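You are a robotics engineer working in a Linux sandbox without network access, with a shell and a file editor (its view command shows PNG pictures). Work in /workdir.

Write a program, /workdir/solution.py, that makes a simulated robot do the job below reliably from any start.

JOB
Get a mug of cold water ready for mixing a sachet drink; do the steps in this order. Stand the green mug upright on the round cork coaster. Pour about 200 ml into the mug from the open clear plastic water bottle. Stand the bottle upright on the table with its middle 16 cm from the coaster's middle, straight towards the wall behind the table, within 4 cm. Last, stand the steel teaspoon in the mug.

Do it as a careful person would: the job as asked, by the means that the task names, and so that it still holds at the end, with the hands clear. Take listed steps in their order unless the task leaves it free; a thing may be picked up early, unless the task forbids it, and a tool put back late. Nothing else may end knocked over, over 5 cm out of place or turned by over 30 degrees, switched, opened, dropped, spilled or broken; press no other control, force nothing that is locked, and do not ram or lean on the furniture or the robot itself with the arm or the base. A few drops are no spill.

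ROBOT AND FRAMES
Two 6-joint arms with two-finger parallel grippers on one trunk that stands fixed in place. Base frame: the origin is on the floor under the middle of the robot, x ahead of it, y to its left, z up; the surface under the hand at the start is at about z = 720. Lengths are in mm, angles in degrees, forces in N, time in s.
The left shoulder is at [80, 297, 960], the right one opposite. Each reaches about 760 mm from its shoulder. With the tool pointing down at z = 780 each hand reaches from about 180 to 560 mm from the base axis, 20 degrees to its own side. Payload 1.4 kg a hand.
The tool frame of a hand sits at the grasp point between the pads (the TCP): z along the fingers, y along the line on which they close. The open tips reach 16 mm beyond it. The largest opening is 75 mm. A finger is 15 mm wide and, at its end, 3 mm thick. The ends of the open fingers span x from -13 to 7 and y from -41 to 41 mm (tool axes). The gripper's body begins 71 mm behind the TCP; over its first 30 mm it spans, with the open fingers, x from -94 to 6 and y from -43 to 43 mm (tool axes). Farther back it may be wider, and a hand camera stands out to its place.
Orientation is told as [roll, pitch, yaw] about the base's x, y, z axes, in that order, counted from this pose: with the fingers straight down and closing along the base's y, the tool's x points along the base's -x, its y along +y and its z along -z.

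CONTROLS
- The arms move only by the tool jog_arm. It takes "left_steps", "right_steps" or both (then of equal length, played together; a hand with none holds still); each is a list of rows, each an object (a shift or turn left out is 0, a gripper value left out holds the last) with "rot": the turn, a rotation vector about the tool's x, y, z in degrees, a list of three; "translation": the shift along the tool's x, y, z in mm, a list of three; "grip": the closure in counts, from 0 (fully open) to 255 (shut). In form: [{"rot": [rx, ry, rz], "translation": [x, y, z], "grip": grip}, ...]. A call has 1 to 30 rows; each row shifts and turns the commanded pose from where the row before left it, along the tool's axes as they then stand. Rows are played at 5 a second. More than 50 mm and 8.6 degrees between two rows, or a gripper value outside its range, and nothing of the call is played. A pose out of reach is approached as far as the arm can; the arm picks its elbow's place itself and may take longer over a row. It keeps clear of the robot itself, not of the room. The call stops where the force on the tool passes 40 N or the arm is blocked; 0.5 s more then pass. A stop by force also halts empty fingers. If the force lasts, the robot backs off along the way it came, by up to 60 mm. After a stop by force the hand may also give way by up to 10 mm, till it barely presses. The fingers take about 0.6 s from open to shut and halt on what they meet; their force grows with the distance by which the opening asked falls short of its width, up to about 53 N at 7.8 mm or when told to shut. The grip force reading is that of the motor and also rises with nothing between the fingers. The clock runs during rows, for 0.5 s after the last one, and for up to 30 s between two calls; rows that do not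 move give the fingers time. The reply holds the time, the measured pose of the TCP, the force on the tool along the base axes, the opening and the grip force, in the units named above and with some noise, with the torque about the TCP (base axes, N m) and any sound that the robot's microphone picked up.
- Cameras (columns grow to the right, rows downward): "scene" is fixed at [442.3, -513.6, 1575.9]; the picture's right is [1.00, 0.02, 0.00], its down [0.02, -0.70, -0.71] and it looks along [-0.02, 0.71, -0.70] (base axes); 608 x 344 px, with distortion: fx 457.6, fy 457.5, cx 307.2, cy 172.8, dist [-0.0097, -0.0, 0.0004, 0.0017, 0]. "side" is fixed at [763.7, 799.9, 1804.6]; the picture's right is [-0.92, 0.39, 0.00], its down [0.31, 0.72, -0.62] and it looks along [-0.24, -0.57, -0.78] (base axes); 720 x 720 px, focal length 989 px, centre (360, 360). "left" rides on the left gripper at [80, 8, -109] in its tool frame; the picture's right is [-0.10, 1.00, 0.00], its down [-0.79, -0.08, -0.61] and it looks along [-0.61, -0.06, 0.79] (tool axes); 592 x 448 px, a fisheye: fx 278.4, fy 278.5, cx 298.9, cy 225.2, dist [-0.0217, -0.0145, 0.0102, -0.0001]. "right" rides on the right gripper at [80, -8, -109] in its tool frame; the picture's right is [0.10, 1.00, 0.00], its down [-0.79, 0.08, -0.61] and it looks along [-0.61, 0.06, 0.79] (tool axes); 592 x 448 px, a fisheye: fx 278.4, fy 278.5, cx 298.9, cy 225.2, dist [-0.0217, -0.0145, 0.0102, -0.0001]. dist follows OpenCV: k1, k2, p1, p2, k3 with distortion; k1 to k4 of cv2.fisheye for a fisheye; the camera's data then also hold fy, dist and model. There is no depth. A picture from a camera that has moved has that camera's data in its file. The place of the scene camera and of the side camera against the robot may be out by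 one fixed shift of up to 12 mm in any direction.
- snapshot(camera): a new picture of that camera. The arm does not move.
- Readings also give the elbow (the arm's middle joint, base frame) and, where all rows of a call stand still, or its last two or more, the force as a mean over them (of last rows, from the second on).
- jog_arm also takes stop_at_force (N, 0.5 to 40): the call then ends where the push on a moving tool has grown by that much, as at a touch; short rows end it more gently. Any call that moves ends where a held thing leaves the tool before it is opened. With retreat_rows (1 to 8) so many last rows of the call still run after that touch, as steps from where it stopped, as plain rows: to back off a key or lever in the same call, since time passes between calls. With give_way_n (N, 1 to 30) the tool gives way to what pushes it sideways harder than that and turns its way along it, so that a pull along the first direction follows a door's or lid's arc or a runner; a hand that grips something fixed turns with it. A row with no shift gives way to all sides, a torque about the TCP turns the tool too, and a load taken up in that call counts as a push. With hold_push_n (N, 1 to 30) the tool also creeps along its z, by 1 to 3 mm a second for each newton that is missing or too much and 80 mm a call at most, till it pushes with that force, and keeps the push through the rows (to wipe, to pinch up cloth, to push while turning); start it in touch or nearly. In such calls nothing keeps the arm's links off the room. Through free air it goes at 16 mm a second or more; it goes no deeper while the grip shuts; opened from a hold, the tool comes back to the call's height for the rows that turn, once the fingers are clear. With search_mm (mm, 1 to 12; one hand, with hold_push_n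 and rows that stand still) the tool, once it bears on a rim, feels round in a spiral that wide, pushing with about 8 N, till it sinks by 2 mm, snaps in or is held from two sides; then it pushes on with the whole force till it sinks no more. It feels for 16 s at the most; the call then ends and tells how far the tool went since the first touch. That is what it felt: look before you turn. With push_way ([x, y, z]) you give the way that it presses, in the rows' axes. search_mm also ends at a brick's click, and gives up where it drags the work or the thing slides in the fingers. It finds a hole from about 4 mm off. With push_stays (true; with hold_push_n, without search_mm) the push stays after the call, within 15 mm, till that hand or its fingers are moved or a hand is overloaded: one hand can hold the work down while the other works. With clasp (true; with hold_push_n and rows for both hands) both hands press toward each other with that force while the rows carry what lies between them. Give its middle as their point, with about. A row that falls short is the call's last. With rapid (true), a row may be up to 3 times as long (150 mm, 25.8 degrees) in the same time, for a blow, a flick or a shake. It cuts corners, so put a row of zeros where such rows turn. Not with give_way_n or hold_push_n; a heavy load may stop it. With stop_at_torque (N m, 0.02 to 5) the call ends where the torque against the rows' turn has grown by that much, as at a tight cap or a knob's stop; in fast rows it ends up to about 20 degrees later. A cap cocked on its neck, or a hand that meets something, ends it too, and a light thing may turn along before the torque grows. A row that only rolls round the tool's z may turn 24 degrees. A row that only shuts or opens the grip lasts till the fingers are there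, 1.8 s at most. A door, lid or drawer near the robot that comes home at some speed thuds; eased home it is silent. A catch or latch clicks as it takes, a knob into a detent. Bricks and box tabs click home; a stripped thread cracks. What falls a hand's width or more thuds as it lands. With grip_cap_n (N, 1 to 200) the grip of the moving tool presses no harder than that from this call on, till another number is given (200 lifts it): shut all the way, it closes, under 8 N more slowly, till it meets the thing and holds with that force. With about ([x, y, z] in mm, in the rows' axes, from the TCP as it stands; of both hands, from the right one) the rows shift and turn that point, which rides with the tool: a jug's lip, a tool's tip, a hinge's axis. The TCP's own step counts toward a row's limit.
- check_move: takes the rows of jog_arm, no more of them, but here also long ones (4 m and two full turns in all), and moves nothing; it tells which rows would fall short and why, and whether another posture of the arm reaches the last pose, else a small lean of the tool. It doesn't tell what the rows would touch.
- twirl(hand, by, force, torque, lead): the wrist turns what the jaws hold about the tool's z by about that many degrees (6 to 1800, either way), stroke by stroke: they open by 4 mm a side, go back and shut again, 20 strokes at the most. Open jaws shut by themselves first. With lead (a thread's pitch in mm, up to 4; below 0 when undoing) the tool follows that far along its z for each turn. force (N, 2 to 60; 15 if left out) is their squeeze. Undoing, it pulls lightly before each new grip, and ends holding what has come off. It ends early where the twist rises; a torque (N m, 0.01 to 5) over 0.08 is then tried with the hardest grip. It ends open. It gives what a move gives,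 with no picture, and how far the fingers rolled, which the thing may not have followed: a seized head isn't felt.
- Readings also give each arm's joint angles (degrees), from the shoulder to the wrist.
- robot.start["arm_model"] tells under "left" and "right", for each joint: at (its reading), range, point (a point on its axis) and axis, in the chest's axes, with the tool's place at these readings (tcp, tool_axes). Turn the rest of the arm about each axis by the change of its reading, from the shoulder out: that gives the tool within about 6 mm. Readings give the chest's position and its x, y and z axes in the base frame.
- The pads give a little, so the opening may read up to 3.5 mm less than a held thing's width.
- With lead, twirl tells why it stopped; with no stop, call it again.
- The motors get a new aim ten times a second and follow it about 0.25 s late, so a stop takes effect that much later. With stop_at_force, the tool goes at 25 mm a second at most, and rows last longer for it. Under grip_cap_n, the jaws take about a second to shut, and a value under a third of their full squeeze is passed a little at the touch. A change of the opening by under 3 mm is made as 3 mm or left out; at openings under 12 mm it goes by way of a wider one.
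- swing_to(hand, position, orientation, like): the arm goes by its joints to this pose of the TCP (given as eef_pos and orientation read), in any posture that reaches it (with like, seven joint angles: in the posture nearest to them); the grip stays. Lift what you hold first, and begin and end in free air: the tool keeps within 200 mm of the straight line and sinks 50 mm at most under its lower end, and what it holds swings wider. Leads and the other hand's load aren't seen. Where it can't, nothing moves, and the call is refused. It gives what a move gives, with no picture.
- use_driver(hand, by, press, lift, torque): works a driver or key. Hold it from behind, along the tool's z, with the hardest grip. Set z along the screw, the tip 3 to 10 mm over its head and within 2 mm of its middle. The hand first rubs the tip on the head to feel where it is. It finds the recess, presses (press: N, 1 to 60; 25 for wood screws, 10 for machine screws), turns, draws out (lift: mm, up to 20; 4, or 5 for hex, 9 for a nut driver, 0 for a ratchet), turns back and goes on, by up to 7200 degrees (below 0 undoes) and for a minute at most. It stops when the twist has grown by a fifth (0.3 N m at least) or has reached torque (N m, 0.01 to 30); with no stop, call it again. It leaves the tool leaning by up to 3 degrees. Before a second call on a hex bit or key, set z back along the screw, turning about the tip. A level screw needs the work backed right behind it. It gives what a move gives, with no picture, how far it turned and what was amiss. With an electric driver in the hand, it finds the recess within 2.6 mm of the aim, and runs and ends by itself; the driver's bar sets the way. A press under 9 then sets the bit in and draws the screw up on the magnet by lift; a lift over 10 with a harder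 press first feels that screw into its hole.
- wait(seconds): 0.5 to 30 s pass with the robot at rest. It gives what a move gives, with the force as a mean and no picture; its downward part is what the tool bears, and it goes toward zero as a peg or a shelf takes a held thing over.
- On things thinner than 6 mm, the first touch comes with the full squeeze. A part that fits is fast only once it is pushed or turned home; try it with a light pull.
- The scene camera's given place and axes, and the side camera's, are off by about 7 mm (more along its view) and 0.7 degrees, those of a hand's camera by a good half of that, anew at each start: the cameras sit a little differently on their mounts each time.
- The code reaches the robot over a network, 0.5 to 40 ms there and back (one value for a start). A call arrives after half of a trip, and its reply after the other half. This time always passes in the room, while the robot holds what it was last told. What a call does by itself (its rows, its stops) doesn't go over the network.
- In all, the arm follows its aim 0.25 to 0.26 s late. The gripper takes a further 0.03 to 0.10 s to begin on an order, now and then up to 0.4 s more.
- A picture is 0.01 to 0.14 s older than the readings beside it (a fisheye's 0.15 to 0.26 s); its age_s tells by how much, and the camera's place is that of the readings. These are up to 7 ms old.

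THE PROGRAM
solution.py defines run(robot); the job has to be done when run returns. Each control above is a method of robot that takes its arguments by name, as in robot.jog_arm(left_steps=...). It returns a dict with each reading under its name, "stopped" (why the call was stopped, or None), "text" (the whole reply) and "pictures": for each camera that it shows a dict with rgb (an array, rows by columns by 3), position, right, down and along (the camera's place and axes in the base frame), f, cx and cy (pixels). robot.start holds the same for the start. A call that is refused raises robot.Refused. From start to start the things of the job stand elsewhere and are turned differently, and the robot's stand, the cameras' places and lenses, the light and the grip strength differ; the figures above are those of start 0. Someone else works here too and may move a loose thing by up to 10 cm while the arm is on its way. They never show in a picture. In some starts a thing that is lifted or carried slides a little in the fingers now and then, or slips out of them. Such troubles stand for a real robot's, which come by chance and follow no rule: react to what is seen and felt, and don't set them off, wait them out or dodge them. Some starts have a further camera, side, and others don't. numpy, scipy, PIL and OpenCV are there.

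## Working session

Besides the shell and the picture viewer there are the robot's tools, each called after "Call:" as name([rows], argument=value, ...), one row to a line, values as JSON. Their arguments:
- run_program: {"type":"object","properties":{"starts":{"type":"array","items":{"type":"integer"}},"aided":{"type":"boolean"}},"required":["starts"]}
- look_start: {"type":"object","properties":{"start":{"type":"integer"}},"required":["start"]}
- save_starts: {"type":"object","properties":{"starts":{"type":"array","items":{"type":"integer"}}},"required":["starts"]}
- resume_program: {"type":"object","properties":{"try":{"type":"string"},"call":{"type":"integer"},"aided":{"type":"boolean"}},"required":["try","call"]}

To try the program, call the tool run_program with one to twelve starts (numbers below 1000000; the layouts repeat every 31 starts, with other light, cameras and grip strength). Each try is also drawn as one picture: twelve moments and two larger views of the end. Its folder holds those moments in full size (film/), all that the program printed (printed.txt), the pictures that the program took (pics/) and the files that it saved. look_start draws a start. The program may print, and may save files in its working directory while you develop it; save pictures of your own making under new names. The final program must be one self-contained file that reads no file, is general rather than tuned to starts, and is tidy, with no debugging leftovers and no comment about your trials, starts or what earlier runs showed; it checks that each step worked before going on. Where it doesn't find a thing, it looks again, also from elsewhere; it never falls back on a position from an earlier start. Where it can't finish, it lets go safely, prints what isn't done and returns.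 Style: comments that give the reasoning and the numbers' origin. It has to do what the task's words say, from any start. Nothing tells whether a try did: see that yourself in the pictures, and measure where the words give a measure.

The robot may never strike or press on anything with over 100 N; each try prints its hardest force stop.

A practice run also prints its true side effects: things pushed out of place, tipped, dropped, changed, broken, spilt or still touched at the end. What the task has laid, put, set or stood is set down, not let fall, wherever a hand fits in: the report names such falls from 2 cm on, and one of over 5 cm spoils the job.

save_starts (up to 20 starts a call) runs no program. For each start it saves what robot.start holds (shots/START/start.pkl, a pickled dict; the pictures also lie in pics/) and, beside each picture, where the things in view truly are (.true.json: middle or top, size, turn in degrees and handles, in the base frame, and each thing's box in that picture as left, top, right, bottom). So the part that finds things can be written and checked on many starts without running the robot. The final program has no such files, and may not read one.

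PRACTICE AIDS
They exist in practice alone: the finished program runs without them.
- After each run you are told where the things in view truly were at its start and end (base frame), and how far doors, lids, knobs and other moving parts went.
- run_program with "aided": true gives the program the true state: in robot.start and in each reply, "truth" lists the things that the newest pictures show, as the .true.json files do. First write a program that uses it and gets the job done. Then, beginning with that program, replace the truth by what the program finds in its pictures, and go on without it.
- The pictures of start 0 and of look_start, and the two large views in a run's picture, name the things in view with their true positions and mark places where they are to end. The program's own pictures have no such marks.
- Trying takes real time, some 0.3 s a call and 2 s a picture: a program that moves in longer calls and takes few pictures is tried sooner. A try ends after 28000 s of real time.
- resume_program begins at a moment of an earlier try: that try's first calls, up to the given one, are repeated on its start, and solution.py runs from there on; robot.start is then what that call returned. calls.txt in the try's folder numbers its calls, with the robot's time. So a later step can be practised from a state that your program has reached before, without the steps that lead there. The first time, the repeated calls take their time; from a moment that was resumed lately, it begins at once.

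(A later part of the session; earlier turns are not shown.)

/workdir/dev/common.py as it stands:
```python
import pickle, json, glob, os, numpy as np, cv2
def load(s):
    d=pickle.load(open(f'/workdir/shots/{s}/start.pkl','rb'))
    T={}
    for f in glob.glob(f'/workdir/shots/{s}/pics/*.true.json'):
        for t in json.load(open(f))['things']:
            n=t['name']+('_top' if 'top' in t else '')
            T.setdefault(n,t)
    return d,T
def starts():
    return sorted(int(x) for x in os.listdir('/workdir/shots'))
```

View /workdir/dev/m_scene.png

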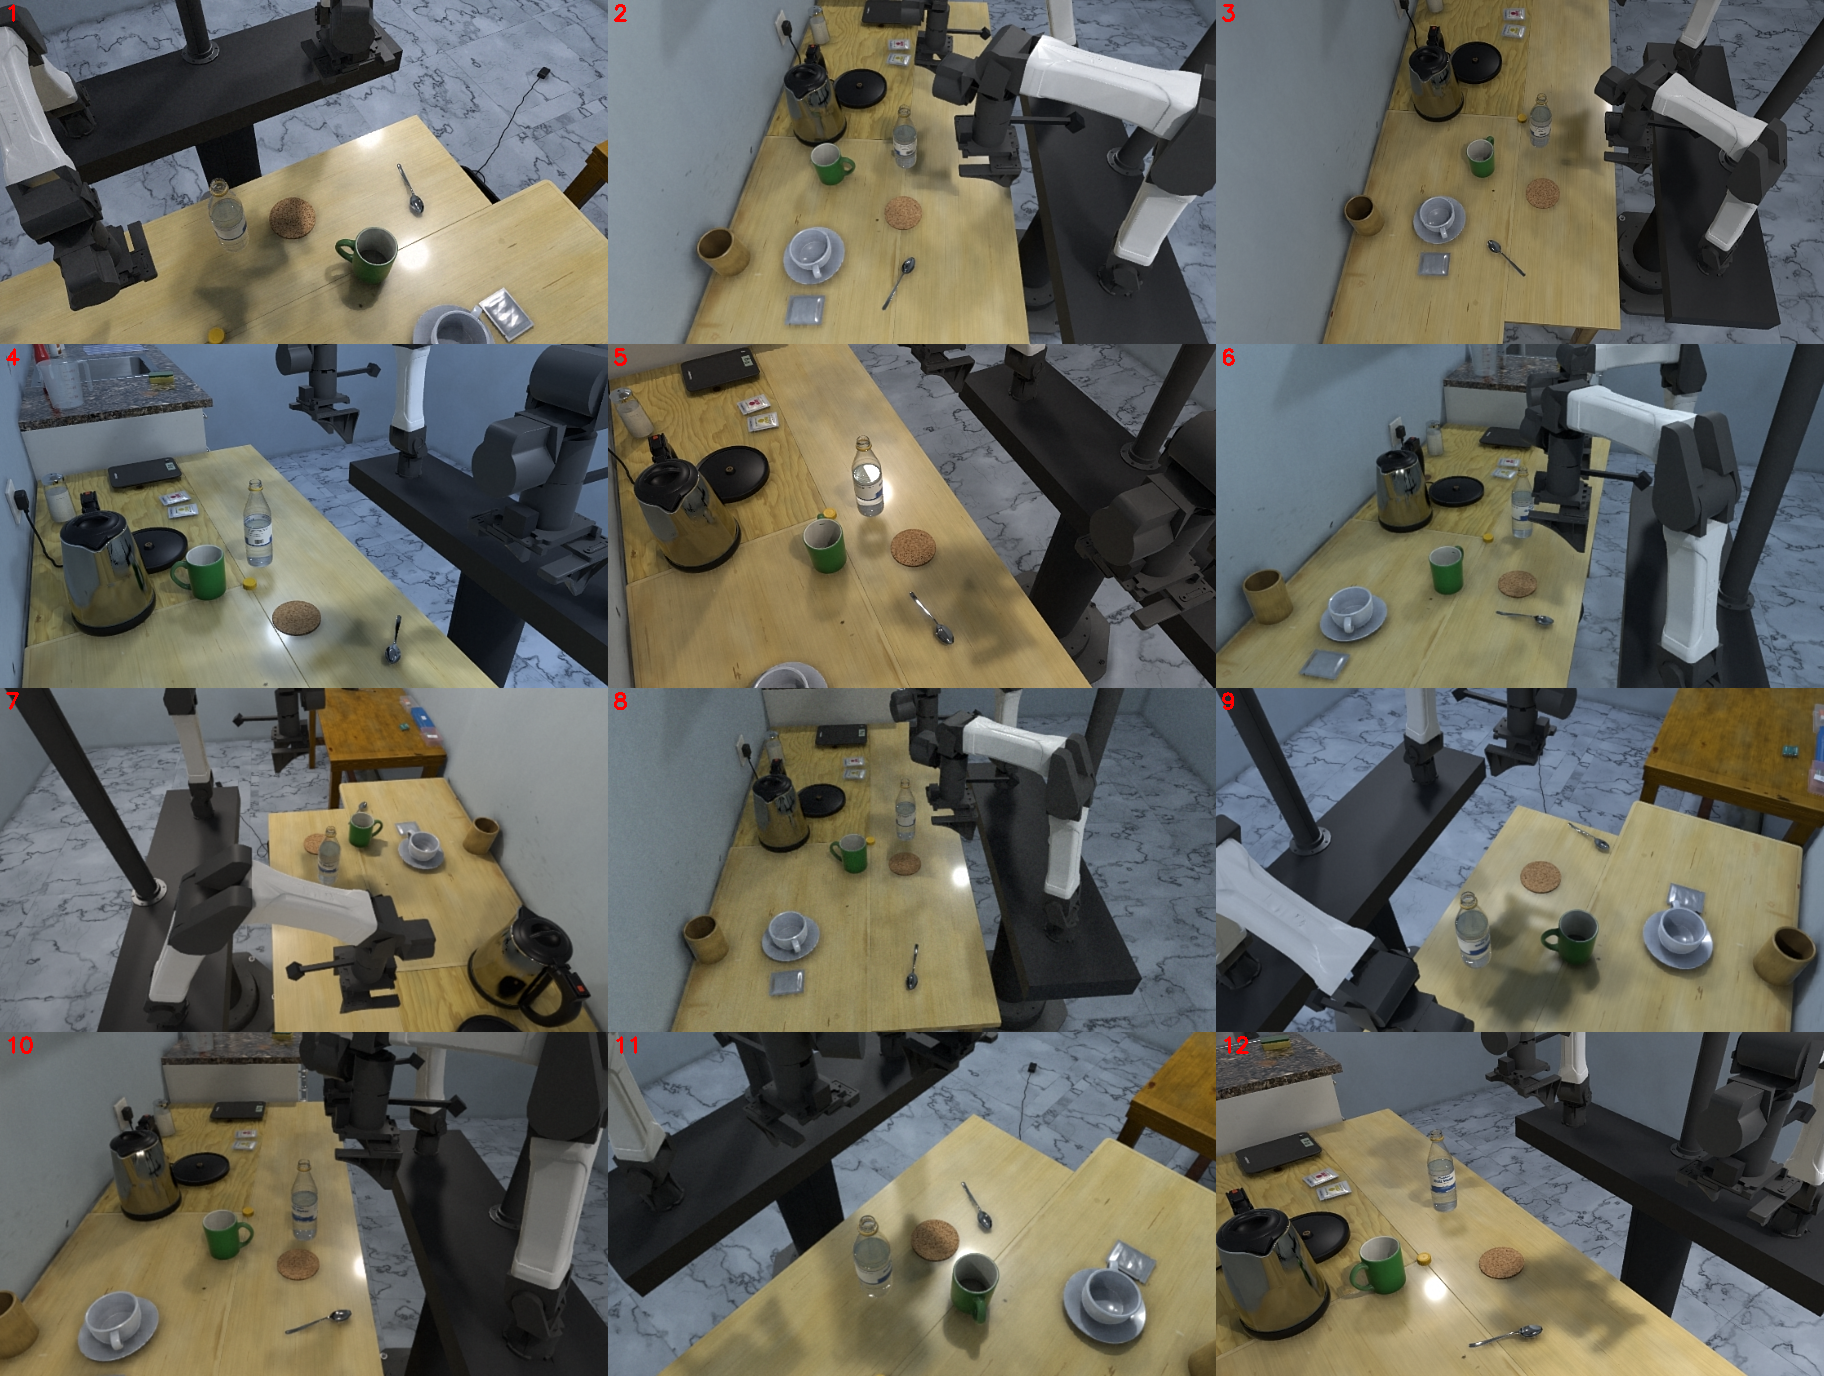

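View /workdir/dev/m_side.png

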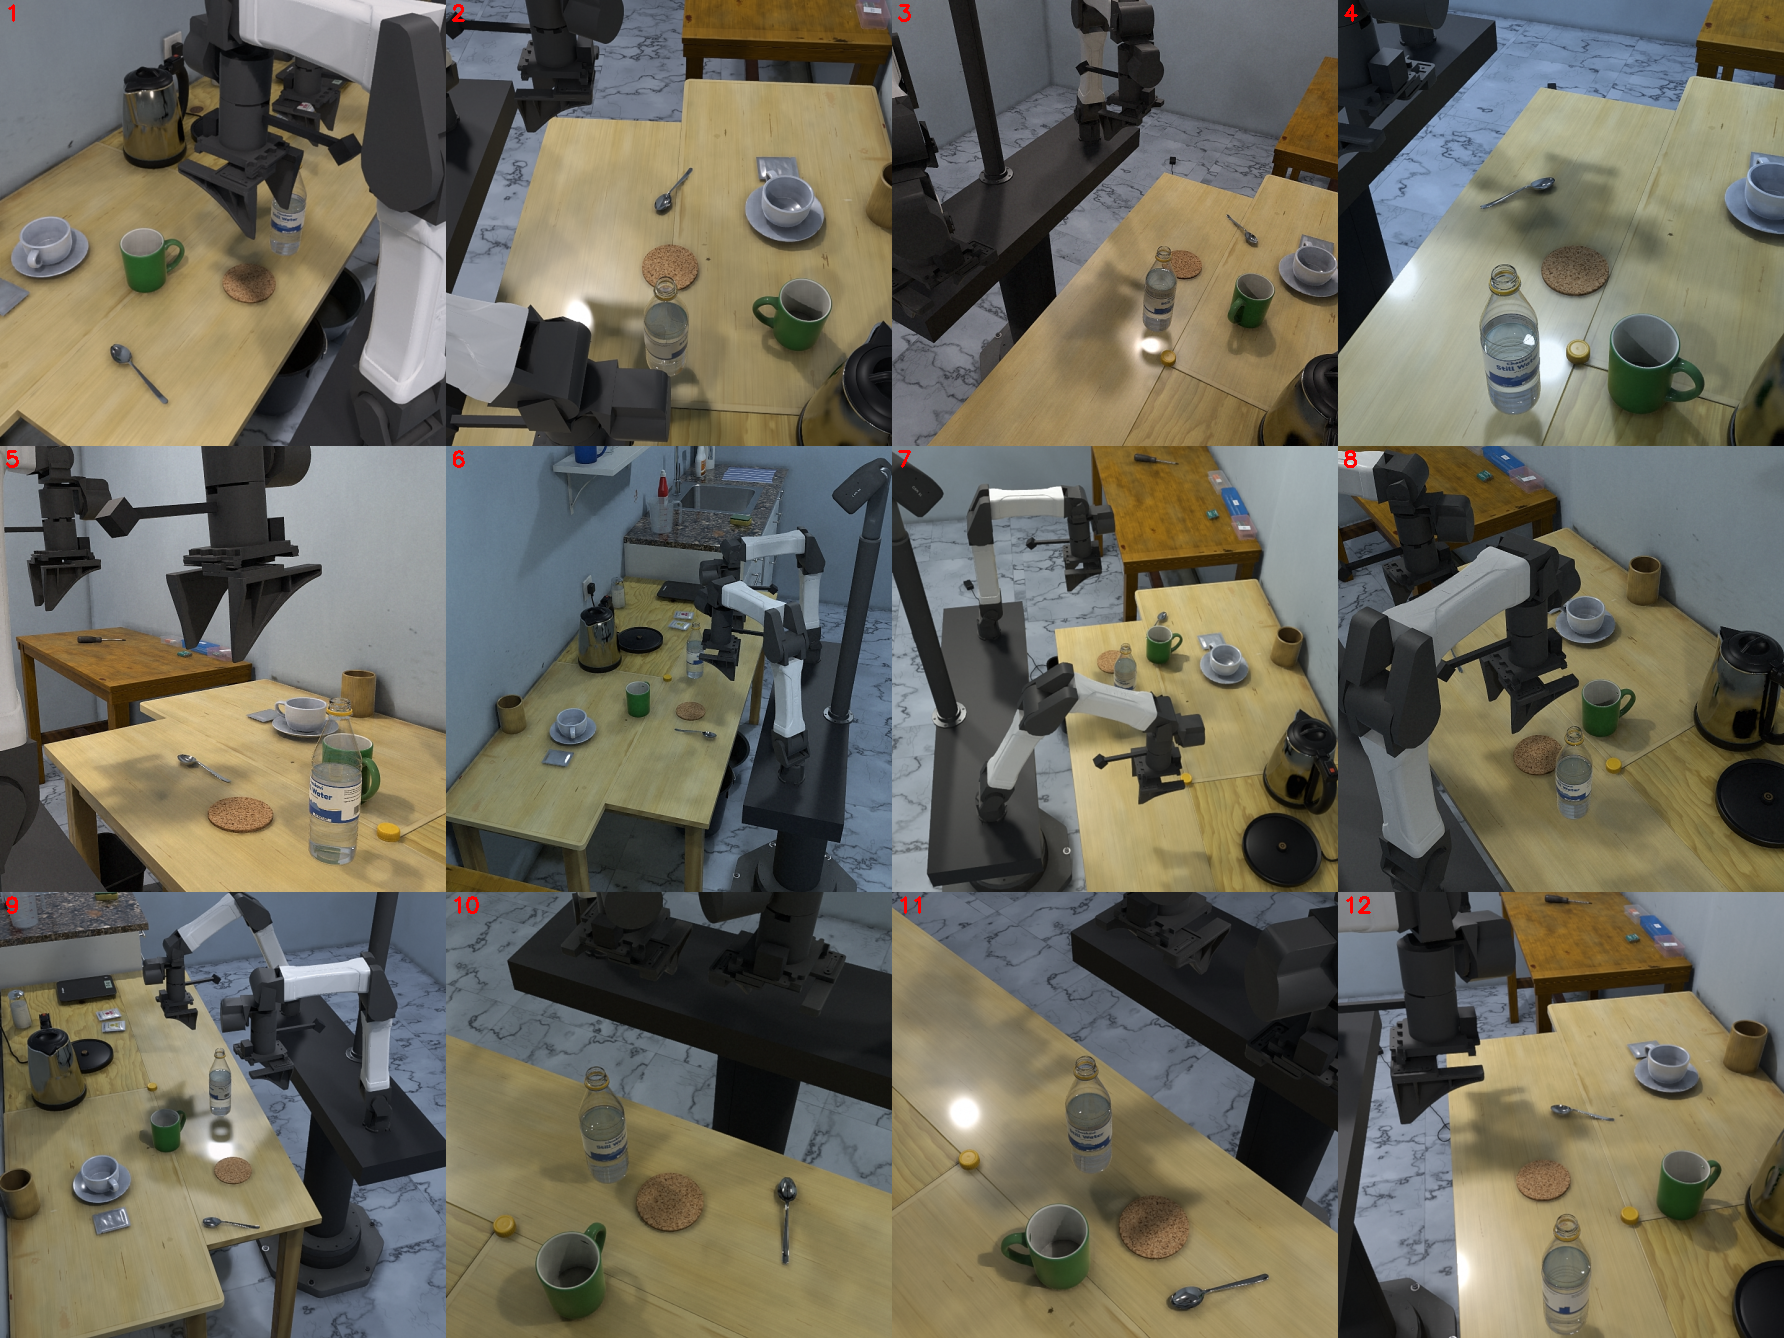

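View /workdir/dev/m_left.png

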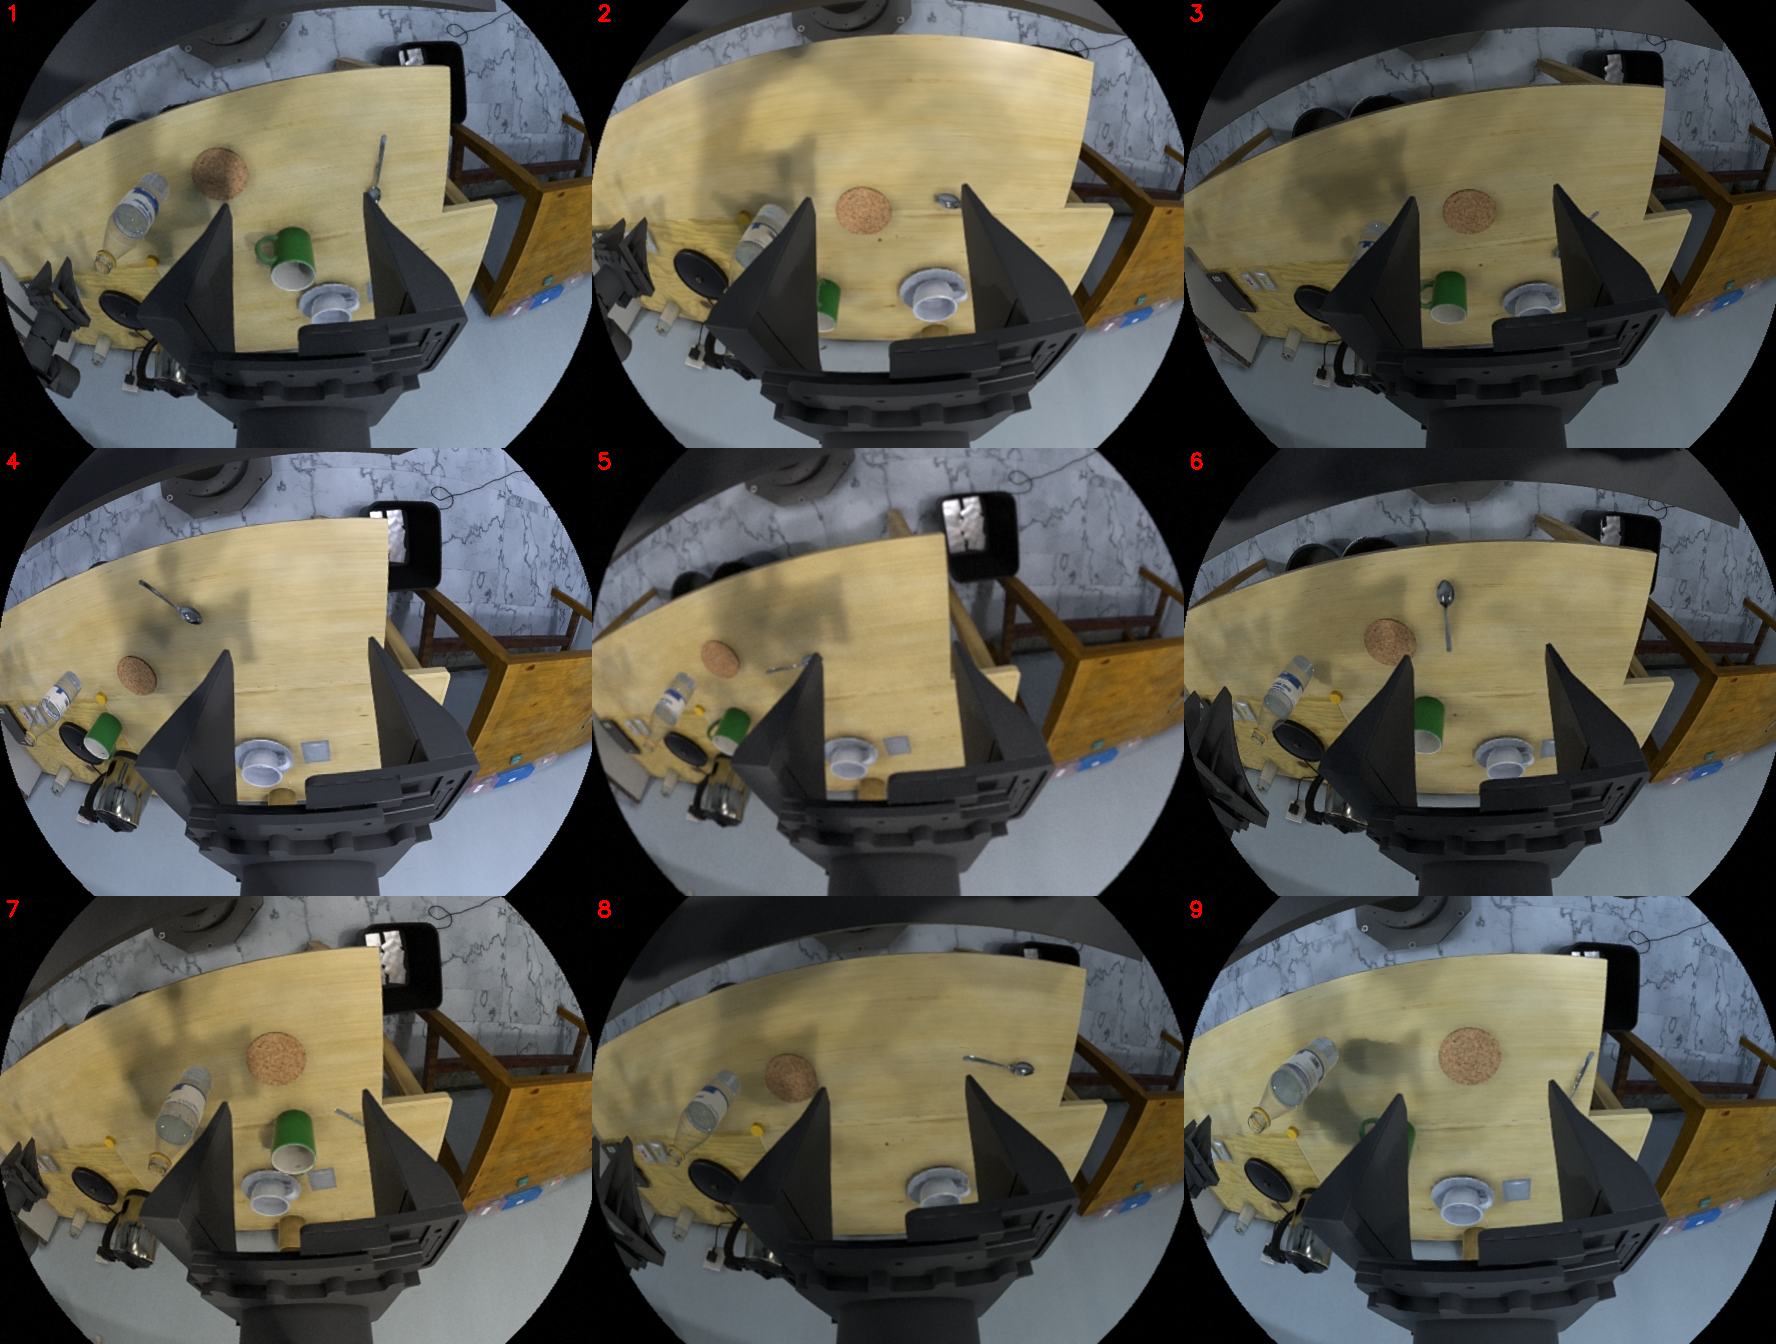

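```bash
cd /workdir; cat > solution.py <<'E'
import time, pickle, os
import numpy as np
def show(tag,r):
    print('---',tag,[k for k in r if k not in('text',)], list(r.get('pictures',{})))
    print(r['text'])
def run(robot):
    print(os.getcwd(), [a for a in dir(robot) if not a.startswith('_')])
    r=robot.jog_arm(left_steps=[{'translation':[-20,0,20]}]*4); show('jog',r)
    print(r.get('truth'))
    for i in range(3):
        r=robot.jog_arm(left_steps=[{'translation':[0,0,0]}]*2); print(r['clock'],r['left_eef_pos'],r['left_orientation'],r['left_contact_force'])
    for i in range(6):
        r=robot.jog_arm(left_steps=[{'translation':[0,0,-2]}]); print(r['clock'],r['left_eef_pos'],r['left_orientation'],r['left_contact_force'])
    for i in range(6):
        r=robot.jog_arm(left_steps=[{'translation':[0,2,0]}]); print(r['clock'],r['left_eef_pos'],r['left_orientation'],r['left_contact_force'])
    for i in range(6):
        r=robot.jog_arm(left_steps=[{'rot':[0,0,1]}]); print(r['clock'],r['left_eef_pos'],r['left_orientation'],r['left_contact_force'])
    r=robot.snapshot(camera='left'); show('snap',r)
    r=robot.wait(seconds=1); show('wait',r)
    r=robot.check_move(left_steps=[{'translation':[-400,0,0]},{'translation':[600,0,100]}]); show('check',r)
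    r=robot.check_move(left_steps=[{'translation':[0,-40,0]}]); show('check',r)
    r=robot.swing_to(hand='left',position=[450,250,950],orientation=[0,-40,-10]); show('swing',r)
    r=robot.jog_arm(left_steps=[{'grip':128}]); show('grip',r)
    r=robot.jog_arm(left_steps=[{'grip':255}]); show('grip',r)
    r=robot.snapshot(camera='left')
    r=robot.snapshot(camera='side')
E
```

```text
(no output)
```

Call:
run_program(starts=[0], aided=true)

```text
start 0: the program ran to its end; ended at 22 s after 31 calls; force stops 0; side effects: none; picture: runs/003_start0/film.png
truly, at the start (base frame, mm): mug middle [603.0, 147.0, 767.0], turned 125.0 degrees; coaster top [465.0, 122.0, 726.0], turned -90.0 degrees; water bottle middle [446.0, -44.0, 826.0], turned 159.0 degrees; pale worktable top top [628.0, -340.0, 720.0], turned -90.0 degrees; teaspoon middle [403.0, 314.0, 727.0], turned -82.0 degrees; lid middle [550.0, -250.0, 726.0], turned -90.0 degrees; coaster middle [465.0, 122.0, 723.0], turned -90.0 degrees; kettle base middle [730.0, -480.0, 732.0], turned -90.0 degrees; drink sachet middle [604.0, -649.0, 725.0], turned 82.0 degrees; kettle lid middle [830.0, -298.0, 926.0], turned to -0.0 degrees (shut 0.0, open 78.0); electric kettle middle [830.0, -333.0, 829.0], turned -90.0 degrees; kettle switch middle [830.0, -404.0, 937.0], turned to 0.0 degrees (shut 0.0, open 14.0)
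truly, at the end (base frame, mm): mug middle [603.0, 147.0, 767.0], turned 125.0 degrees; coaster top [465.0, 122.0, 726.0], turned -90.0 degrees; water bottle middle [446.0, -44.0, 826.0], turned 159.0 degrees; pale worktable top top [628.0, -340.0, 720.0], turned -90.0 degrees; teaspoon middle [403.0, 314.0, 727.0], turned -82.0 degrees; lid middle [550.0, -250.0, 726.0], turned -90.0 degrees; coaster middle [465.0, 122.0, 723.0], turned -90.0 degrees; drink sachet middle [747.0, 254.0, 725.0], turned -87.0 degrees; cup middle [751.0, 139.0, 755.0], turned 115.0 degrees; saucer middle [757.0, 127.0, 729.0], turned -90.0 degrees; kettle base middle [730.0, -480.0, 732.0], turned -90.0 degrees; tear strip middle [788.0, 256.0, 725.0], turned -87.0 degrees; drink sachet middle [604.0, -649.0, 725.0], turned 82.0 degrees; kettle lid middle [830.0, -298.0, 926.0], turned to -0.0 degrees (shut 0.0, open 78.0); electric kettle middle [830.0, -333.0, 829.0], turned -90.0 degrees; kettle switch middle [830.0, -404.0, 937.0], turned to 0.0 degrees (shut 0.0, open 14.0)
truly, parts that move: kettle lid turns from 0 (shut) to 78 (open) degrees: -0 at the start, -0 to -0 on the way, -0 at the end; kettle switch turns from 0 (shut) to 14 (open) degrees: 0 at the start, 0 to 0 on the way, 0 at the end
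rce', 'left_moment', 'left_grip_width', 'left_finger_force', 'left_joint angles', 'left_elbow', 'right_eef_pos', 'right_orientation', 'right_contact_force', 'right_mean force', 'right_moment', 'right_grip_width', 'right_finger_force', 'right_joint angles', 'right_elbow', "left joints allow a turn about the tool's z of", 'chest position', 'chest axes', 'truth', 'pictures'] []
clock: 20.6
left_eef_pos: [450.6, 251.7, 948.7]
left_orientation: [0.0, -39.7, -9.5]
left_contact_force: [3.0, 0.1, 0.3]
left_mean force: [3.63, 0.51, 0.84]
left_moment: [0.05, 0.05, 0.03]
left_grip_width: 37.0
left_finger_force: 0.1
left_joint angles: [6.5, 2.1, 0.0, 115.9, 22.4, 88.0, -2.3]
left_elbow: [90.0, 297.1, 1223.9]
right_eef_pos: [398.3, -302.9, 884.3]
right_orientation: [-0.4, -0.3, 0.0]
right_contact_force: [-0.8, 0.3, 0.8]
right_mean force: [-0.11, -0.18, -0.1]
right_moment: [-0.02, 0.0, 0.02]
right_grip_width: 75.0
right_finger_force: 0.0
right_joint angles: [-0.2, 26.8, 0.0, 93.2, 59.7, 90.4, -0.2]
right_elbow: [199.1, -300.9, 1196.0]
left joints allow a turn about the tool's z of: [120.0, -120.0]
chest position: [0.0, 0.0, 960.1]
chest axes: [[1.0, 0.0, 0.0], [0.0, 1.0, 0.0], [0.0, 0.0, 1.0]]
--- grip ['stopped', 'clock', 'left_eef_pos', 'left_orientation', 'left_contact_force', 'left_mean force', 'left_moment', 'left_grip_width', 'left_finger_force', 'left_joint angles', 'left_elbow', 'right_eef_pos', 'right_orientation', 'right_contact_force', 'right_mean force', 'right_moment', 'right_grip_width', 'right_finger_force', 'right_joint angles', 'right_elbow', "left joints allow a turn about the tool's z of", 'chest position', 'chest axes', 'truth', 'pictures'] []
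clock: 21.5
left_eef_pos: [450.5, 251.8, 947.8]
left_orientation: [0.0, -39.6, -9.5]
left_contact_force: [3.3, 1.1, 0.9]
left_mean force: [3.77, -0.02, 1.16]
left_moment: [-0.01, 0.07, 0.02]
left_grip_width: 0.0
left_finger_force: 40.9
left_joint angles: [6.5, 2.1, 0.0, 116.0, 22.2, 88.0, -2.3]
left_elbow: [90.0, 297.1, 1223.9]
right_eef_pos: [398.3, -302.9, 884.3]
right_orientation: [-0.4, -0.3, 0.0]
right_contact_force: [0.9, 1.0, 1.3]
right_mean force: [-0.14, 0.02, 0.15]
right_moment: [0.06, -0.02, 0.04]
right_grip_width: 75.0
right_finger_force: 0.0
right_joint angles: [-0.2, 26.8, 0.0, 93.2, 59.7, 90.4, -0.2]
right_elbow: [199.1, -300.9, 1196.0]
left joints allow a turn about the tool's z of: [120.0, -120.0]
chest position: [0.0, 0.0, 960.1]
chest axes: [[1.0, 0.0, 0.0], [0.0, 1.0, 0.0], [0.0, 0.0, 1.0]]
```

```bash
cd /workdir; ls -R runs/003_start0 | head -40; grep -v -E '^(right_|chest|left_elbow)' runs/003_start0/printed.txt | cut -c1-400 | head -150; head -5 runs/003_start0/calls.txt
```

```text
runs/003_start0:
calls.txt
film
film.png
pics
printed.txt
solution.py

runs/003_start0/film:
00_0s.png
01_0s.png
02_6s.png
03_6s.png
04_11s.png
05_11s.png
06_16s.png
07_16s.png
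08_21s.png
09_21s.png
10_22s.png
11_22s.png

runs/003_start0/pics:
000_left.json
000_left.png
000_right.json
000_right.png
000_scene.json
000_scene.png
000_side.json
000_side.png
026_left.json
026_left.png
034_left.json
034_left.png
035_side.json
035_side.png
/workdir/runs/003_start0 ['Refused', 'start']
--- jog ['stopped', 'clock', 'left_eef_pos', 'left_orientation', 'left_contact_force', 'left_moment', 'left_grip_width', 'left_finger_force', 'left_joint angles', 'left_elbow', 'right_eef_pos', 'right_orientation', 'right_contact_force', 'right_moment', 'right_grip_width', 'right_finger_force', 'right_joint angles', 'right_elbow', "left joints allow a turn about the tool's z of", 'chest position',
clock: 1.4
left_eef_pos: [373.8, 261.3, 952.1]
left_orientation: [0.5, 0.3, 0.1]
left_contact_force: [-4.3, -0.4, -0.6]
left_moment: [-0.04, 0.09, 0.04]
left_grip_width: 75.0
left_finger_force: 0.1
left_joint angles: [6.3, 19.9, 0.0, 87.5, 73.0, 90.4, 6.4]
left joints allow a turn about the tool's z of: [130.0, -110.0]
[{'name': 'mug', 'centre': [603.0, 147.0, 767.0], 'size': [116.0, 78.0, 95.0], 'yaw': 125.0, 'tilt': 0, 'foot_top_z': [720.0, 815.0], 'handles': [[572.0, 190.0, 775.0]]}, {'name': 'coaster', 'top': [465.0, 122.0, 726.0], 'size': [80.0, 80.0], 'yaw': -90.0}, {'name': 'water bottle', 'centre': [446.0, -44.0, 826.0], 'size': [64.0, 64.0, 213.0], 'yaw': 159.0, 'tilt': 0, 'foot_top_z': [720.0, 933.0]},
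2.3 [374.2, 261.2, 951.6] [0.5, 0.3, 0.1] [-4.3, -0.3, -0.9]
3.2 [374.3, 261.2, 951.6] [0.5, 0.3, 0.1] [-4.7, -1.4, -1.5]
4.1 [374.3, 261.2, 951.6] [0.5, 0.3, 0.1] [-3.2, 0.4, -1.9]
4.8 [374.7, 261.5, 952.1] [0.4, 0.2, 0.1] [-5.1, -0.1, -1.7]
5.5 [374.6, 261.3, 952.1] [0.4, 0.2, 0.0] [-2.3, 0.4, -1.5]
6.2 [374.9, 261.5, 952.6] [0.4, 0.1, 0.0] [-2.6, -0.6, -1.1]
7.0 [376.1, 261.1, 955.4] [0.4, 0.0, 0.0] [-3.4, -0.1, -1.3]
7.8 [375.6, 261.4, 956.2] [0.4, 0.1, 0.0] [-6.4, 0.1, -2.5]
8.5 [377.2, 260.9, 959.2] [0.4, -0.1, 0.0] [-4.8, 0.4, -1.2]
9.2 [377.3, 261.8, 958.9] [0.4, -0.2, 0.0] [-0.7, 0.0, 0.0]
9.9 [377.4, 263.4, 959.1] [0.4, -0.2, 0.0] [-1.3, -0.6, 0.1]
10.6 [377.5, 266.1, 958.9] [0.4, -0.2, 0.1] [1.3, -0.5, 0.7]
11.3 [377.4, 267.5, 959.1] [0.4, -0.1, 0.1] [0.1, -1.5, 0.8]
12.1 [377.6, 269.3, 959.1] [0.4, -0.1, 0.1] [0.6, -1.2, 0.7]
12.8 [377.6, 272.3, 958.9] [0.4, -0.1, 0.1] [2.1, -0.4, 0.7]
13.5 [377.4, 272.6, 958.4] [0.5, -0.1, -0.7] [3.0, -0.3, 1.8]
14.2 [377.6, 272.7, 957.9] [0.5, 0.0, -1.6] [0.2, 0.3, 0.8]
14.9 [377.6, 272.7, 957.9] [0.5, 0.0, -2.4] [0.5, 0.4, 0.9]
15.6 [377.5, 273.5, 958.0] [0.5, 0.0, -3.6] [1.9, 0.1, 0.0]
16.4 [377.4, 274.0, 957.9] [0.5, 0.0, -4.6] [0.4, 0.3, 1.1]
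17.1 [377.1, 274.0, 957.6] [0.5, 0.1, -5.3] [3.2, 0.5, 1.4]
--- snap ['stopped', 'taken', 'truth', 'pictures'] ['left']
taken
--- wait ['stopped', 'clock', 'left_eef_pos', 'left_orientation', 'left_contact_force', 'left_mean force', 'left_moment', 'left_grip_width', 'left_finger_force', 'left_joint angles', 'left_elbow', 'right_eef_pos', 'right_orientation', 'right_contact_force', 'right_mean force', 'right_moment', 'right_grip_width', 'right_finger_force', 'right_joint angles', 'right_elbow', 'chest position', 'chest ax
clock: 18.6
left_eef_pos: [377.0, 274.0, 957.6]
left_orientation: [0.5, 0.1, -5.3]
left_contact_force: [2.5, 0.8, 1.7]
left_mean force: [2.58, 0.42, 1.36]
left_moment: [0.0, 0.02, 0.01]
left_grip_width: 75.0
left_finger_force: 0.0
left_joint angles: [5.0, 20.0, 0.0, 86.0, 74.0, 90.5, -0.4]
--- check ['stopped', 'left hand would fall short', 'truth', 'pictures'] []
left hand would fall short: row 1, 2 (row 1: joint 4 at its end (1 is at the shoulder); short by 307.0 mm and 0.0 degrees; no clear posture reaches the last pose from here; it does with the tool turned by [-30.0, 3.0, 0.0] degrees about the base axes)
--- check ['stopped', 'every row is in reach', 'truth', 'pictures'] []
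every row is in reach
--- swing ['stopped', 'clock', 'left_eef_pos', 'left_orientation', 'left_contact_force', 'left_moment', 'left_grip_width', 'left_finger_force', 'left_joint angles', 'left_elbow', 'right_eef_pos', 'right_orientation', 'right_contact_force', 'right_moment', 'right_grip_width', 'right_finger_force', 'right_joint angles', 'right_elbow', 'chest position', 'chest axes', 'truth', 'pictures'] []
clock: 19.6
left_eef_pos: [452.6, 251.8, 950.0]
left_orientation: [0.0, -39.8, -9.5]
left_contact_force: [4.8, 0.3, 0.9]
left_moment: [0.01, 0.09, 0.02]
left_grip_width: 75.0
left_finger_force: 0.1
left_joint angles: [6.4, 2.4, 0.0, 115.4, 22.6, 88.0, -2.3]
--- grip ['stopped', 'clock', 'left_eef_pos', 'left_orientation', 'left_contact_force', 'left_mean force', 'left_moment', 'left_grip_width', 'left_finger_force', 'left_joint angles', 'left_elbow', 'right_eef_pos', 'right_orientation', 'right_contact_force', 'right_mean force', 'right_moment', 'right_grip_width', 'right_finger_force', 'right_joint angles', 'right_elbow', "left joints allow a turn a
clock: 20.6
left_eef_pos: [450.6, 251.7, 948.7]
left_orientation: [0.0, -39.7, -9.5]
left_contact_force: [3.0, 0.1, 0.3]
left_mean force: [3.63, 0.51, 0.84]
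left_moment: [0.05, 0.05, 0.03]
left_grip_width: 37.0
left_finger_force: 0.1
left_joint angles: [6.5, 2.1, 0.0, 115.9, 22.4, 88.0, -2.3]
left joints allow a turn about the tool's z of: [120.0, -120.0]
--- grip ['stopped', 'clock', 'left_eef_pos', 'left_orientation', 'left_contact_force', 'left_mean force', 'left_moment', 'left_grip_width', 'left_finger_force', 'left_joint angles', 'left_elbow', 'right_eef_pos', 'right_orientation', 'right_contact_force', 'right_mean force', 'right_moment', 'right_grip_width', 'right_finger_force', 'right_joint angles', 'right_elbow', "left joints allow a turn a
clock: 21.5
left_eef_pos: [450.5, 251.8, 947.8]
left_orientation: [0.0, -39.6, -9.5]
left_contact_force: [3.3, 1.1, 0.9]
left_mean force: [3.77, -0.02, 1.16]
left_moment: [-0.01, 0.07, 0.02]
left_grip_width: 0.0
left_finger_force: 40.9
left_joint angles: [6.5, 2.1, 0.0, 116.0, 22.2, 88.0, -2.3]
left joints allow a turn about the tool's z of: [120.0, -120.0]
1 1.4 s jog_arm
2 2.3 s jog_arm
3 3.2 s jog_arm
4 4.1 s jog_arm
5 4.8 s jog_arm
```

```bash
cd /workdir/dev; cat > kin.py <<'E'
import numpy as np, cv2
from scipy.spatial.transform import Rotation as Rot
DOWN=np.diag([-1.,1.,-1.])
def rv(v): return Rot.from_rotvec(np.asarray(v,float),degrees=True).as_matrix()
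def to_rv(R): return Rot.from_matrix(R).as_rotvec(degrees=True)
def R_of(o): return Rot.from_euler('xyz',o,degrees=True).as_matrix()@DOWN
def o_of(R): return Rot.from_matrix(R@DOWN).as_euler('xyz',degrees=True)
J=[0,1,3,4,5,6]
class Model:
    def __init__(s,start,side):
        m=start['arm_model'][side]; c=np.array([0,0,960.])
        s.at=np.array(m['at'])[J]; s.rng=np.array(m['range'])[J]
        s.pt=np.array(m['point'])[J]+c; s.ax=np.array(m['axis'])[J]; s.ax/=np.linalg.norm(s.ax,axis=1)[:,None]
        s.tcp=np.array(m['tcp'])+c; s.R0=Rot.from_matrix(np.array(m['tool_axes']).T).as_matrix()
    def fk(s,q,full=False):
        R=np.eye(3); t=np.zeros(3); P=[];A=[]
        for i in range(6):
            P.append(R@s.pt[i]+t); A.append(R@s.ax[i])
            Ri=rv(s.ax[i]*(q[i]-s.at[i])); t=t+R@(s.pt[i]-Ri@s.pt[i]); R=R@Ri
        if full: return R@s.tcp+t,R@s.R0,np.array(P),np.array(A)
        return R@s.tcp+t,R@s.R0
def project(c,X):
    X=np.asarray(X,float)-c['position']; x=X@c['right']; y=X@c['down']; z=X@c['along']
    d=c.get('dist'); fy=c.get('fy',c['f'])
    if c.get('model')=='fisheye':
        r=np.hypot(x,y)+1e-9; t=np.arctan2(r,z); t2=t*t
        k=t*(1+t2*(d[0]+t2*(d[1]+t2*(d[2]+t2*d[3]))))/r; u,v=x*k,y*k
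    else:
        u,v=x/z,y/z
        if d is not None:
            r2=u*u+v*v; k=1+r2*(d[0]+r2*(d[1]+r2*d[4]))
            u,v=u*k+2*d[2]*u*v+d[3]*(r2+2*u*u),v*k+d[2]*(r2+2*v*v)+2*d[3]*u*v
    return np.stack([c['f']*u+c['cx'],fy*v+c['cy']],-1)
E
python3 -c "
from common import *; from kin import *
d,T=load(0); m=Model(d,'left')
for q in ([6.3,19.9,87.5,73,90.4,6.4],[5,20,86,74,90.5,-.4],[6.5,2.1,115.9,22.4,88,-2.3]):
    p,R=m.fk(q); print(p,o_of(R))
for s in (0,3,9):
  d,T=load(s)
  for side in ('left','right'):
    m=Model(d,side); p,R,P,A=m.fk([0,0,90,90,90,0],True); print(np.round(P,1).tolist(),p.round(1),o_of(R).round(2))
    c=d['pictures'][side]; R=R_of(d[side+'_orientation']); print('   cam',(R.T@(c['position']-d[side+'_eef_pos'])).round(1),(R.T@c['along']).round(3),(R.T@c['right']).round(3))
ims=[]
for s in range(0,6):
  d,T=load(s); c=d['pictures']['left']; im=c['rgb'][:,:,::-1].copy()
  t=np.linspace(0,2*np.pi,60); C=np.array(T['coaster_top']['top'])
  X=[C+50*np.c_[np.cos(t),np.sin(t),0*t]]
  tb=np.array(T['pale worktable top_top']['top']); u=np.linspace(0,1,60)[:,None]
  a=tb+[-367.5,725,0]; X+=[a+u*[0,-900,0],a+u*[300,0,0]]
  R=R_of(d['left_orientation']); p=np.array(d['left_eef_pos'])
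  for sy in(-1,1): X.append(p+np.array([[-13,41*sy,16],[7,41*sy,16],[7,37.5*sy,16],[-13,37.5*sy,16],[-13,41*sy,16]])@R.T)
  for x in X: cv2.polylines(im,[np.int32(project(c,x)*16)],False,(0,0,255),1,cv2.LINE_AA,4)
  ims.append(im)
cv2.imwrite('o.png',np.vstack([np.hstack(ims[:3]),np.hstack(ims[3:])]))
"
```

```text
[373.81402172 261.52384229 952.15397562] [0.44107125 0.36031421 0.09618862]
[377.2316966  273.94540876 957.87971967] [ 0.49812292  0.0107185  -5.40376111]
[450.39141201 251.39026338 948.5202412 ] [ -0.09512418 -39.63495058  -9.49028838]
[[60.0, 300.0, 919.1], [80.0, 300.0, 960.0], [80.0, 300.0, 1224.0], [325.1, 299.9, 1283.9], [364.5, 300.0, 1209.9], [325.0, 299.9, 1174.6]] [ 281.   299.9 1043.7] [-0.    0.01 -0.  ]
   cam [  80.6    7.  -109.4] [-0.609 -0.058  0.791] [-0.096  0.995 -0.001]
[[60.0, -300.0, 919.1], [80.0, -299.9, 960.0], [80.0, -300.0, 1224.0], [325.0, -300.0, 1284.0], [364.4, -299.9, 1210.0], [325.0, -300.0, 1174.7]] [ 281.  -300.  1043.7] [-0.  0.  0.]
   cam [  80.    -7.6 -110.2] [-0.608  0.061  0.791] [ 0.099  0.995 -0.001]
[[60.0, 300.0, 919.1], [80.0, 300.0, 960.0], [80.0, 300.0, 1224.0], [325.0, 300.0, 1284.0], [364.5, 300.0, 1210.0], [325.0, 300.0, 1174.7]] [ 281.   300.  1043.7] [ 0. -0.  0.]
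   cam [  79.6    7.4 -109.4] [-0.607 -0.06   0.792] [-0.098  0.995 -0.   ]
[[60.0, -300.0, 919.1], [80.0, -300.0, 960.0], [80.0, -300.0, 1224.0], [325.0, -300.0, 1284.1], [364.5, -300.0, 1210.1], [325.0, -300.0, 1174.8]] [ 281.  -299.9 1043.7] [ 0.01 -0.    0.  ]
   cam [  80.2   -8.  -109.9] [-0.607  0.059  0.792] [0.097 0.995 0.001]
[[60.0, 300.0, 919.1], [80.0, 300.0, 960.0], [80.0, 300.0, 1224.0], [325.0, 300.0, 1283.9], [364.5, 300.0, 1209.9], [325.0, 300.0, 1174.6]] [ 281.   300.  1043.7] [-0.  0. -0.]
   cam [  79.9    7.1 -109.2] [-0.608 -0.059  0.792] [-0.096  0.995  0.   ]
[[60.0, -300.0, 919.1], [80.0, -300.0, 960.0], [80.0, -300.0, 1224.0], [325.0, -299.9, 1283.9], [364.6, -299.9, 1210.0], [325.0, -300.0, 1174.6]] [ 281.  -300.  1043.7] [0. 0. 0.]
   cam [  80.5   -7.6 -109.5] [-0.609  0.061  0.791] [ 0.099  0.995 -0.001]
```

View /workdir/dev/o.png

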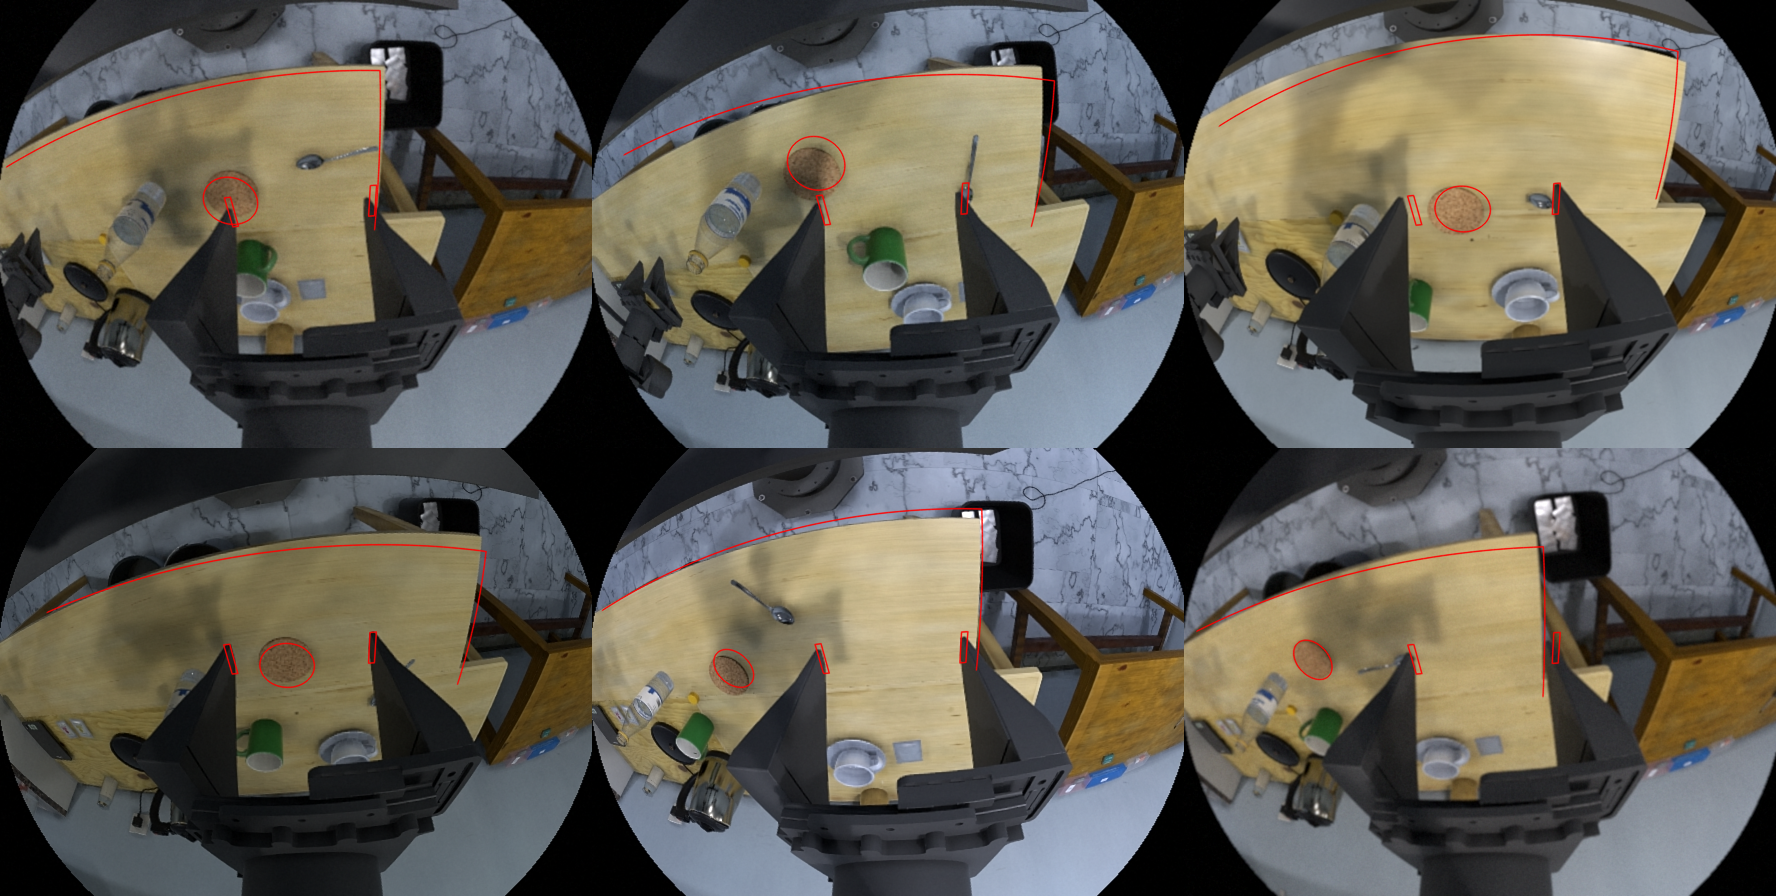

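```bash
cd /workdir/dev; cat >> kin.py <<'E'

LIM=np.array([[-148,173],[-88,118],[2,175],[-88,88],[2,178],[-118,118]],float)
def sgn(side): return 1. if side=='left' else -1.
# joint signs: left j1 axis -z, j5 axis +x, j6 +z ; right mirrored
def fk(side,q,full=False):
    s=sgn(side); P=[];A=[]
    R=rv([0,0,-s*q[0]]); p=np.array([60,300*s,960.]); P.append(p); A.append(np.array([0,0,-s]))
    p=p+R@[20,0,0]; P.append(p); A.append(R[:,1]); R=R@rv([0,q[1],0])
    p=p+R@[0,0,264]; P.append(p); A.append(R[:,1]); R=R@rv([0,q[2]-90,0])
    p=p+R@[245,0,60]; P.append(p); A.append(R[:,1]); R=R@rv([0,q[3]-90,0])
    p=p+R@[0,0,-74]; P.append(p); A.append(s*R[:,0]); R=R@rv([s*(q[4]-90),0,0])
    P.append(p); A.append(s*R[:,2]); R=R@rv([0,0,s*q[5]])
    p=p+R@[-44,0,-166.3]; R=R@DOWN
    return (p,R,np.array(P),np.array(A)) if full else (p,R)
def ik(side,p,R):
    s=sgn(side); W=p-R@[44,0,166.3]; d=W-[60,300*s,960]
    az=np.arctan2(d[1],d[0]); Rl=rv([0,0,-np.degrees(az)])@R@DOWN
    b,a,c=Rot.from_matrix(Rl).as_euler('YXZ',degrees=True)
    r=np.hypot(d[0],d[1])-20+74*np.sin(np.radians(b)); h=d[2]+74*np.cos(np.radians(b))
    L1,L2=264,np.hypot(245,60); D=np.hypot(r,h); ce=(L1*L1+L2*L2-D*D)/(2*L1*L2)
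    if abs(ce)>1: return None
    q3=180+np.degrees(np.arctan2(60,245))-np.degrees(np.arccos(ce))
    q2=np.degrees(np.arctan2(r,h)-np.arccos((L1*L1+D*D-L2*L2)/(2*L1*D)))
    return np.array([-s*np.degrees(az),q2,q3,b+180-q2-q3,90+s*a,s*c])
def margin(q): return -99 if q is None else min((q-LIM[:,0]).min(),(LIM[:,1]-q).min())
def tool(az,pitch,spin=0):
    return rv([0,0,az])@rv([0,-pitch,0])@rv([0,0,spin])@DOWN
E
python3 -c "
from common import *; from kin import *
d,T=load(0)
for side in('left','right'):
  m=Model(d,side)
  for q in ([6.3,19.9,87.5,73,90.4,6.4],[35,20,86,14,50.5,-70]):
    p,R=m.fk(q); p2,R2=fk(side,q); print((p-p2).round(1),to_rv(R@R2.T).round(2),ik(side,p2,R2).round(2))
for t in json.load(open('../shots/1/pics/000_left.true.json'))['things']: print(t['name'],t.get('box'))
"
cat > mk_calib.py <<'E'
src=open('kin.py').read()+'''
import pickle
def run(robot):
    rng=np.random.default_rng(1); log=[]
    r=robot.start
    for side,s in(('left',1),('right',-1)):
        n=0
        while n<22:
            p=np.array([rng.uniform(300,620),s*rng.uniform(60,380),rng.uniform(990,1080)])
            R=tool(rng.uniform(-50,50)-s*15,rng.uniform(-10,60),rng.uniform(-60,60) if n%2 else 0)
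            q=ik(side,p,R)
            if margin(q)<8: continue
            try: r=robot.swing_to(hand=side,position=p.tolist(),orientation=o_of(R).tolist())
            except robot.Refused as e: print(e); continue
            r=robot.wait(seconds=0.6); c=robot.snapshot(camera=side); n+=1
            log.append(dict(side=side,r={k:v for k,v in r.items() if k!='truth'},c=c['pictures'][side],truth=c['truth'],cmd=(p,R)))
        robot.swing_to(hand=side,position=[250,s*450,1050],orientation=[0,0,s*20])
    pickle.dump(dict(start=robot.start,log=log),open('calib.pkl','wb'))
'''
open('../solution.py','w').write(src)
E
python3 mk_calib.py
```

```text
[-0.1 -0.1 -0.1] [-0.    0.01 -0.  ] [ 6.3 19.9 87.5 73.  90.4  6.4]
[-0.1  0.  -0.1] [ 0.01  0.   -0.  ] [ 35.   20.   86.   14.   50.5 -70. ]
[0.  0.1 0. ] [-0.  0.  0.] [ 6.3 19.9 87.5 73.  90.4  6.4]
[-0.1  0.  -0. ] [0. 0. 0.] [ 35.   20.   86.   14.   50.5 -70. ]
mug [255, 227, 316, 291]
coaster None
water bottle [94, 170, 171, 281]
pale worktable top None
teaspoon [366, 134, 390, 205]
lid [146, 255, 160, 269]
coaster [190, 146, 250, 201]
kettle base [96, 287, 148, 333]
drink sachet [74, 282, 82, 294]
tear strip None
kettle lid [152, 376, 198, 402]
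kettle switch [138, 385, 153, 393]
electric kettle [125, 332, 191, 400]
```

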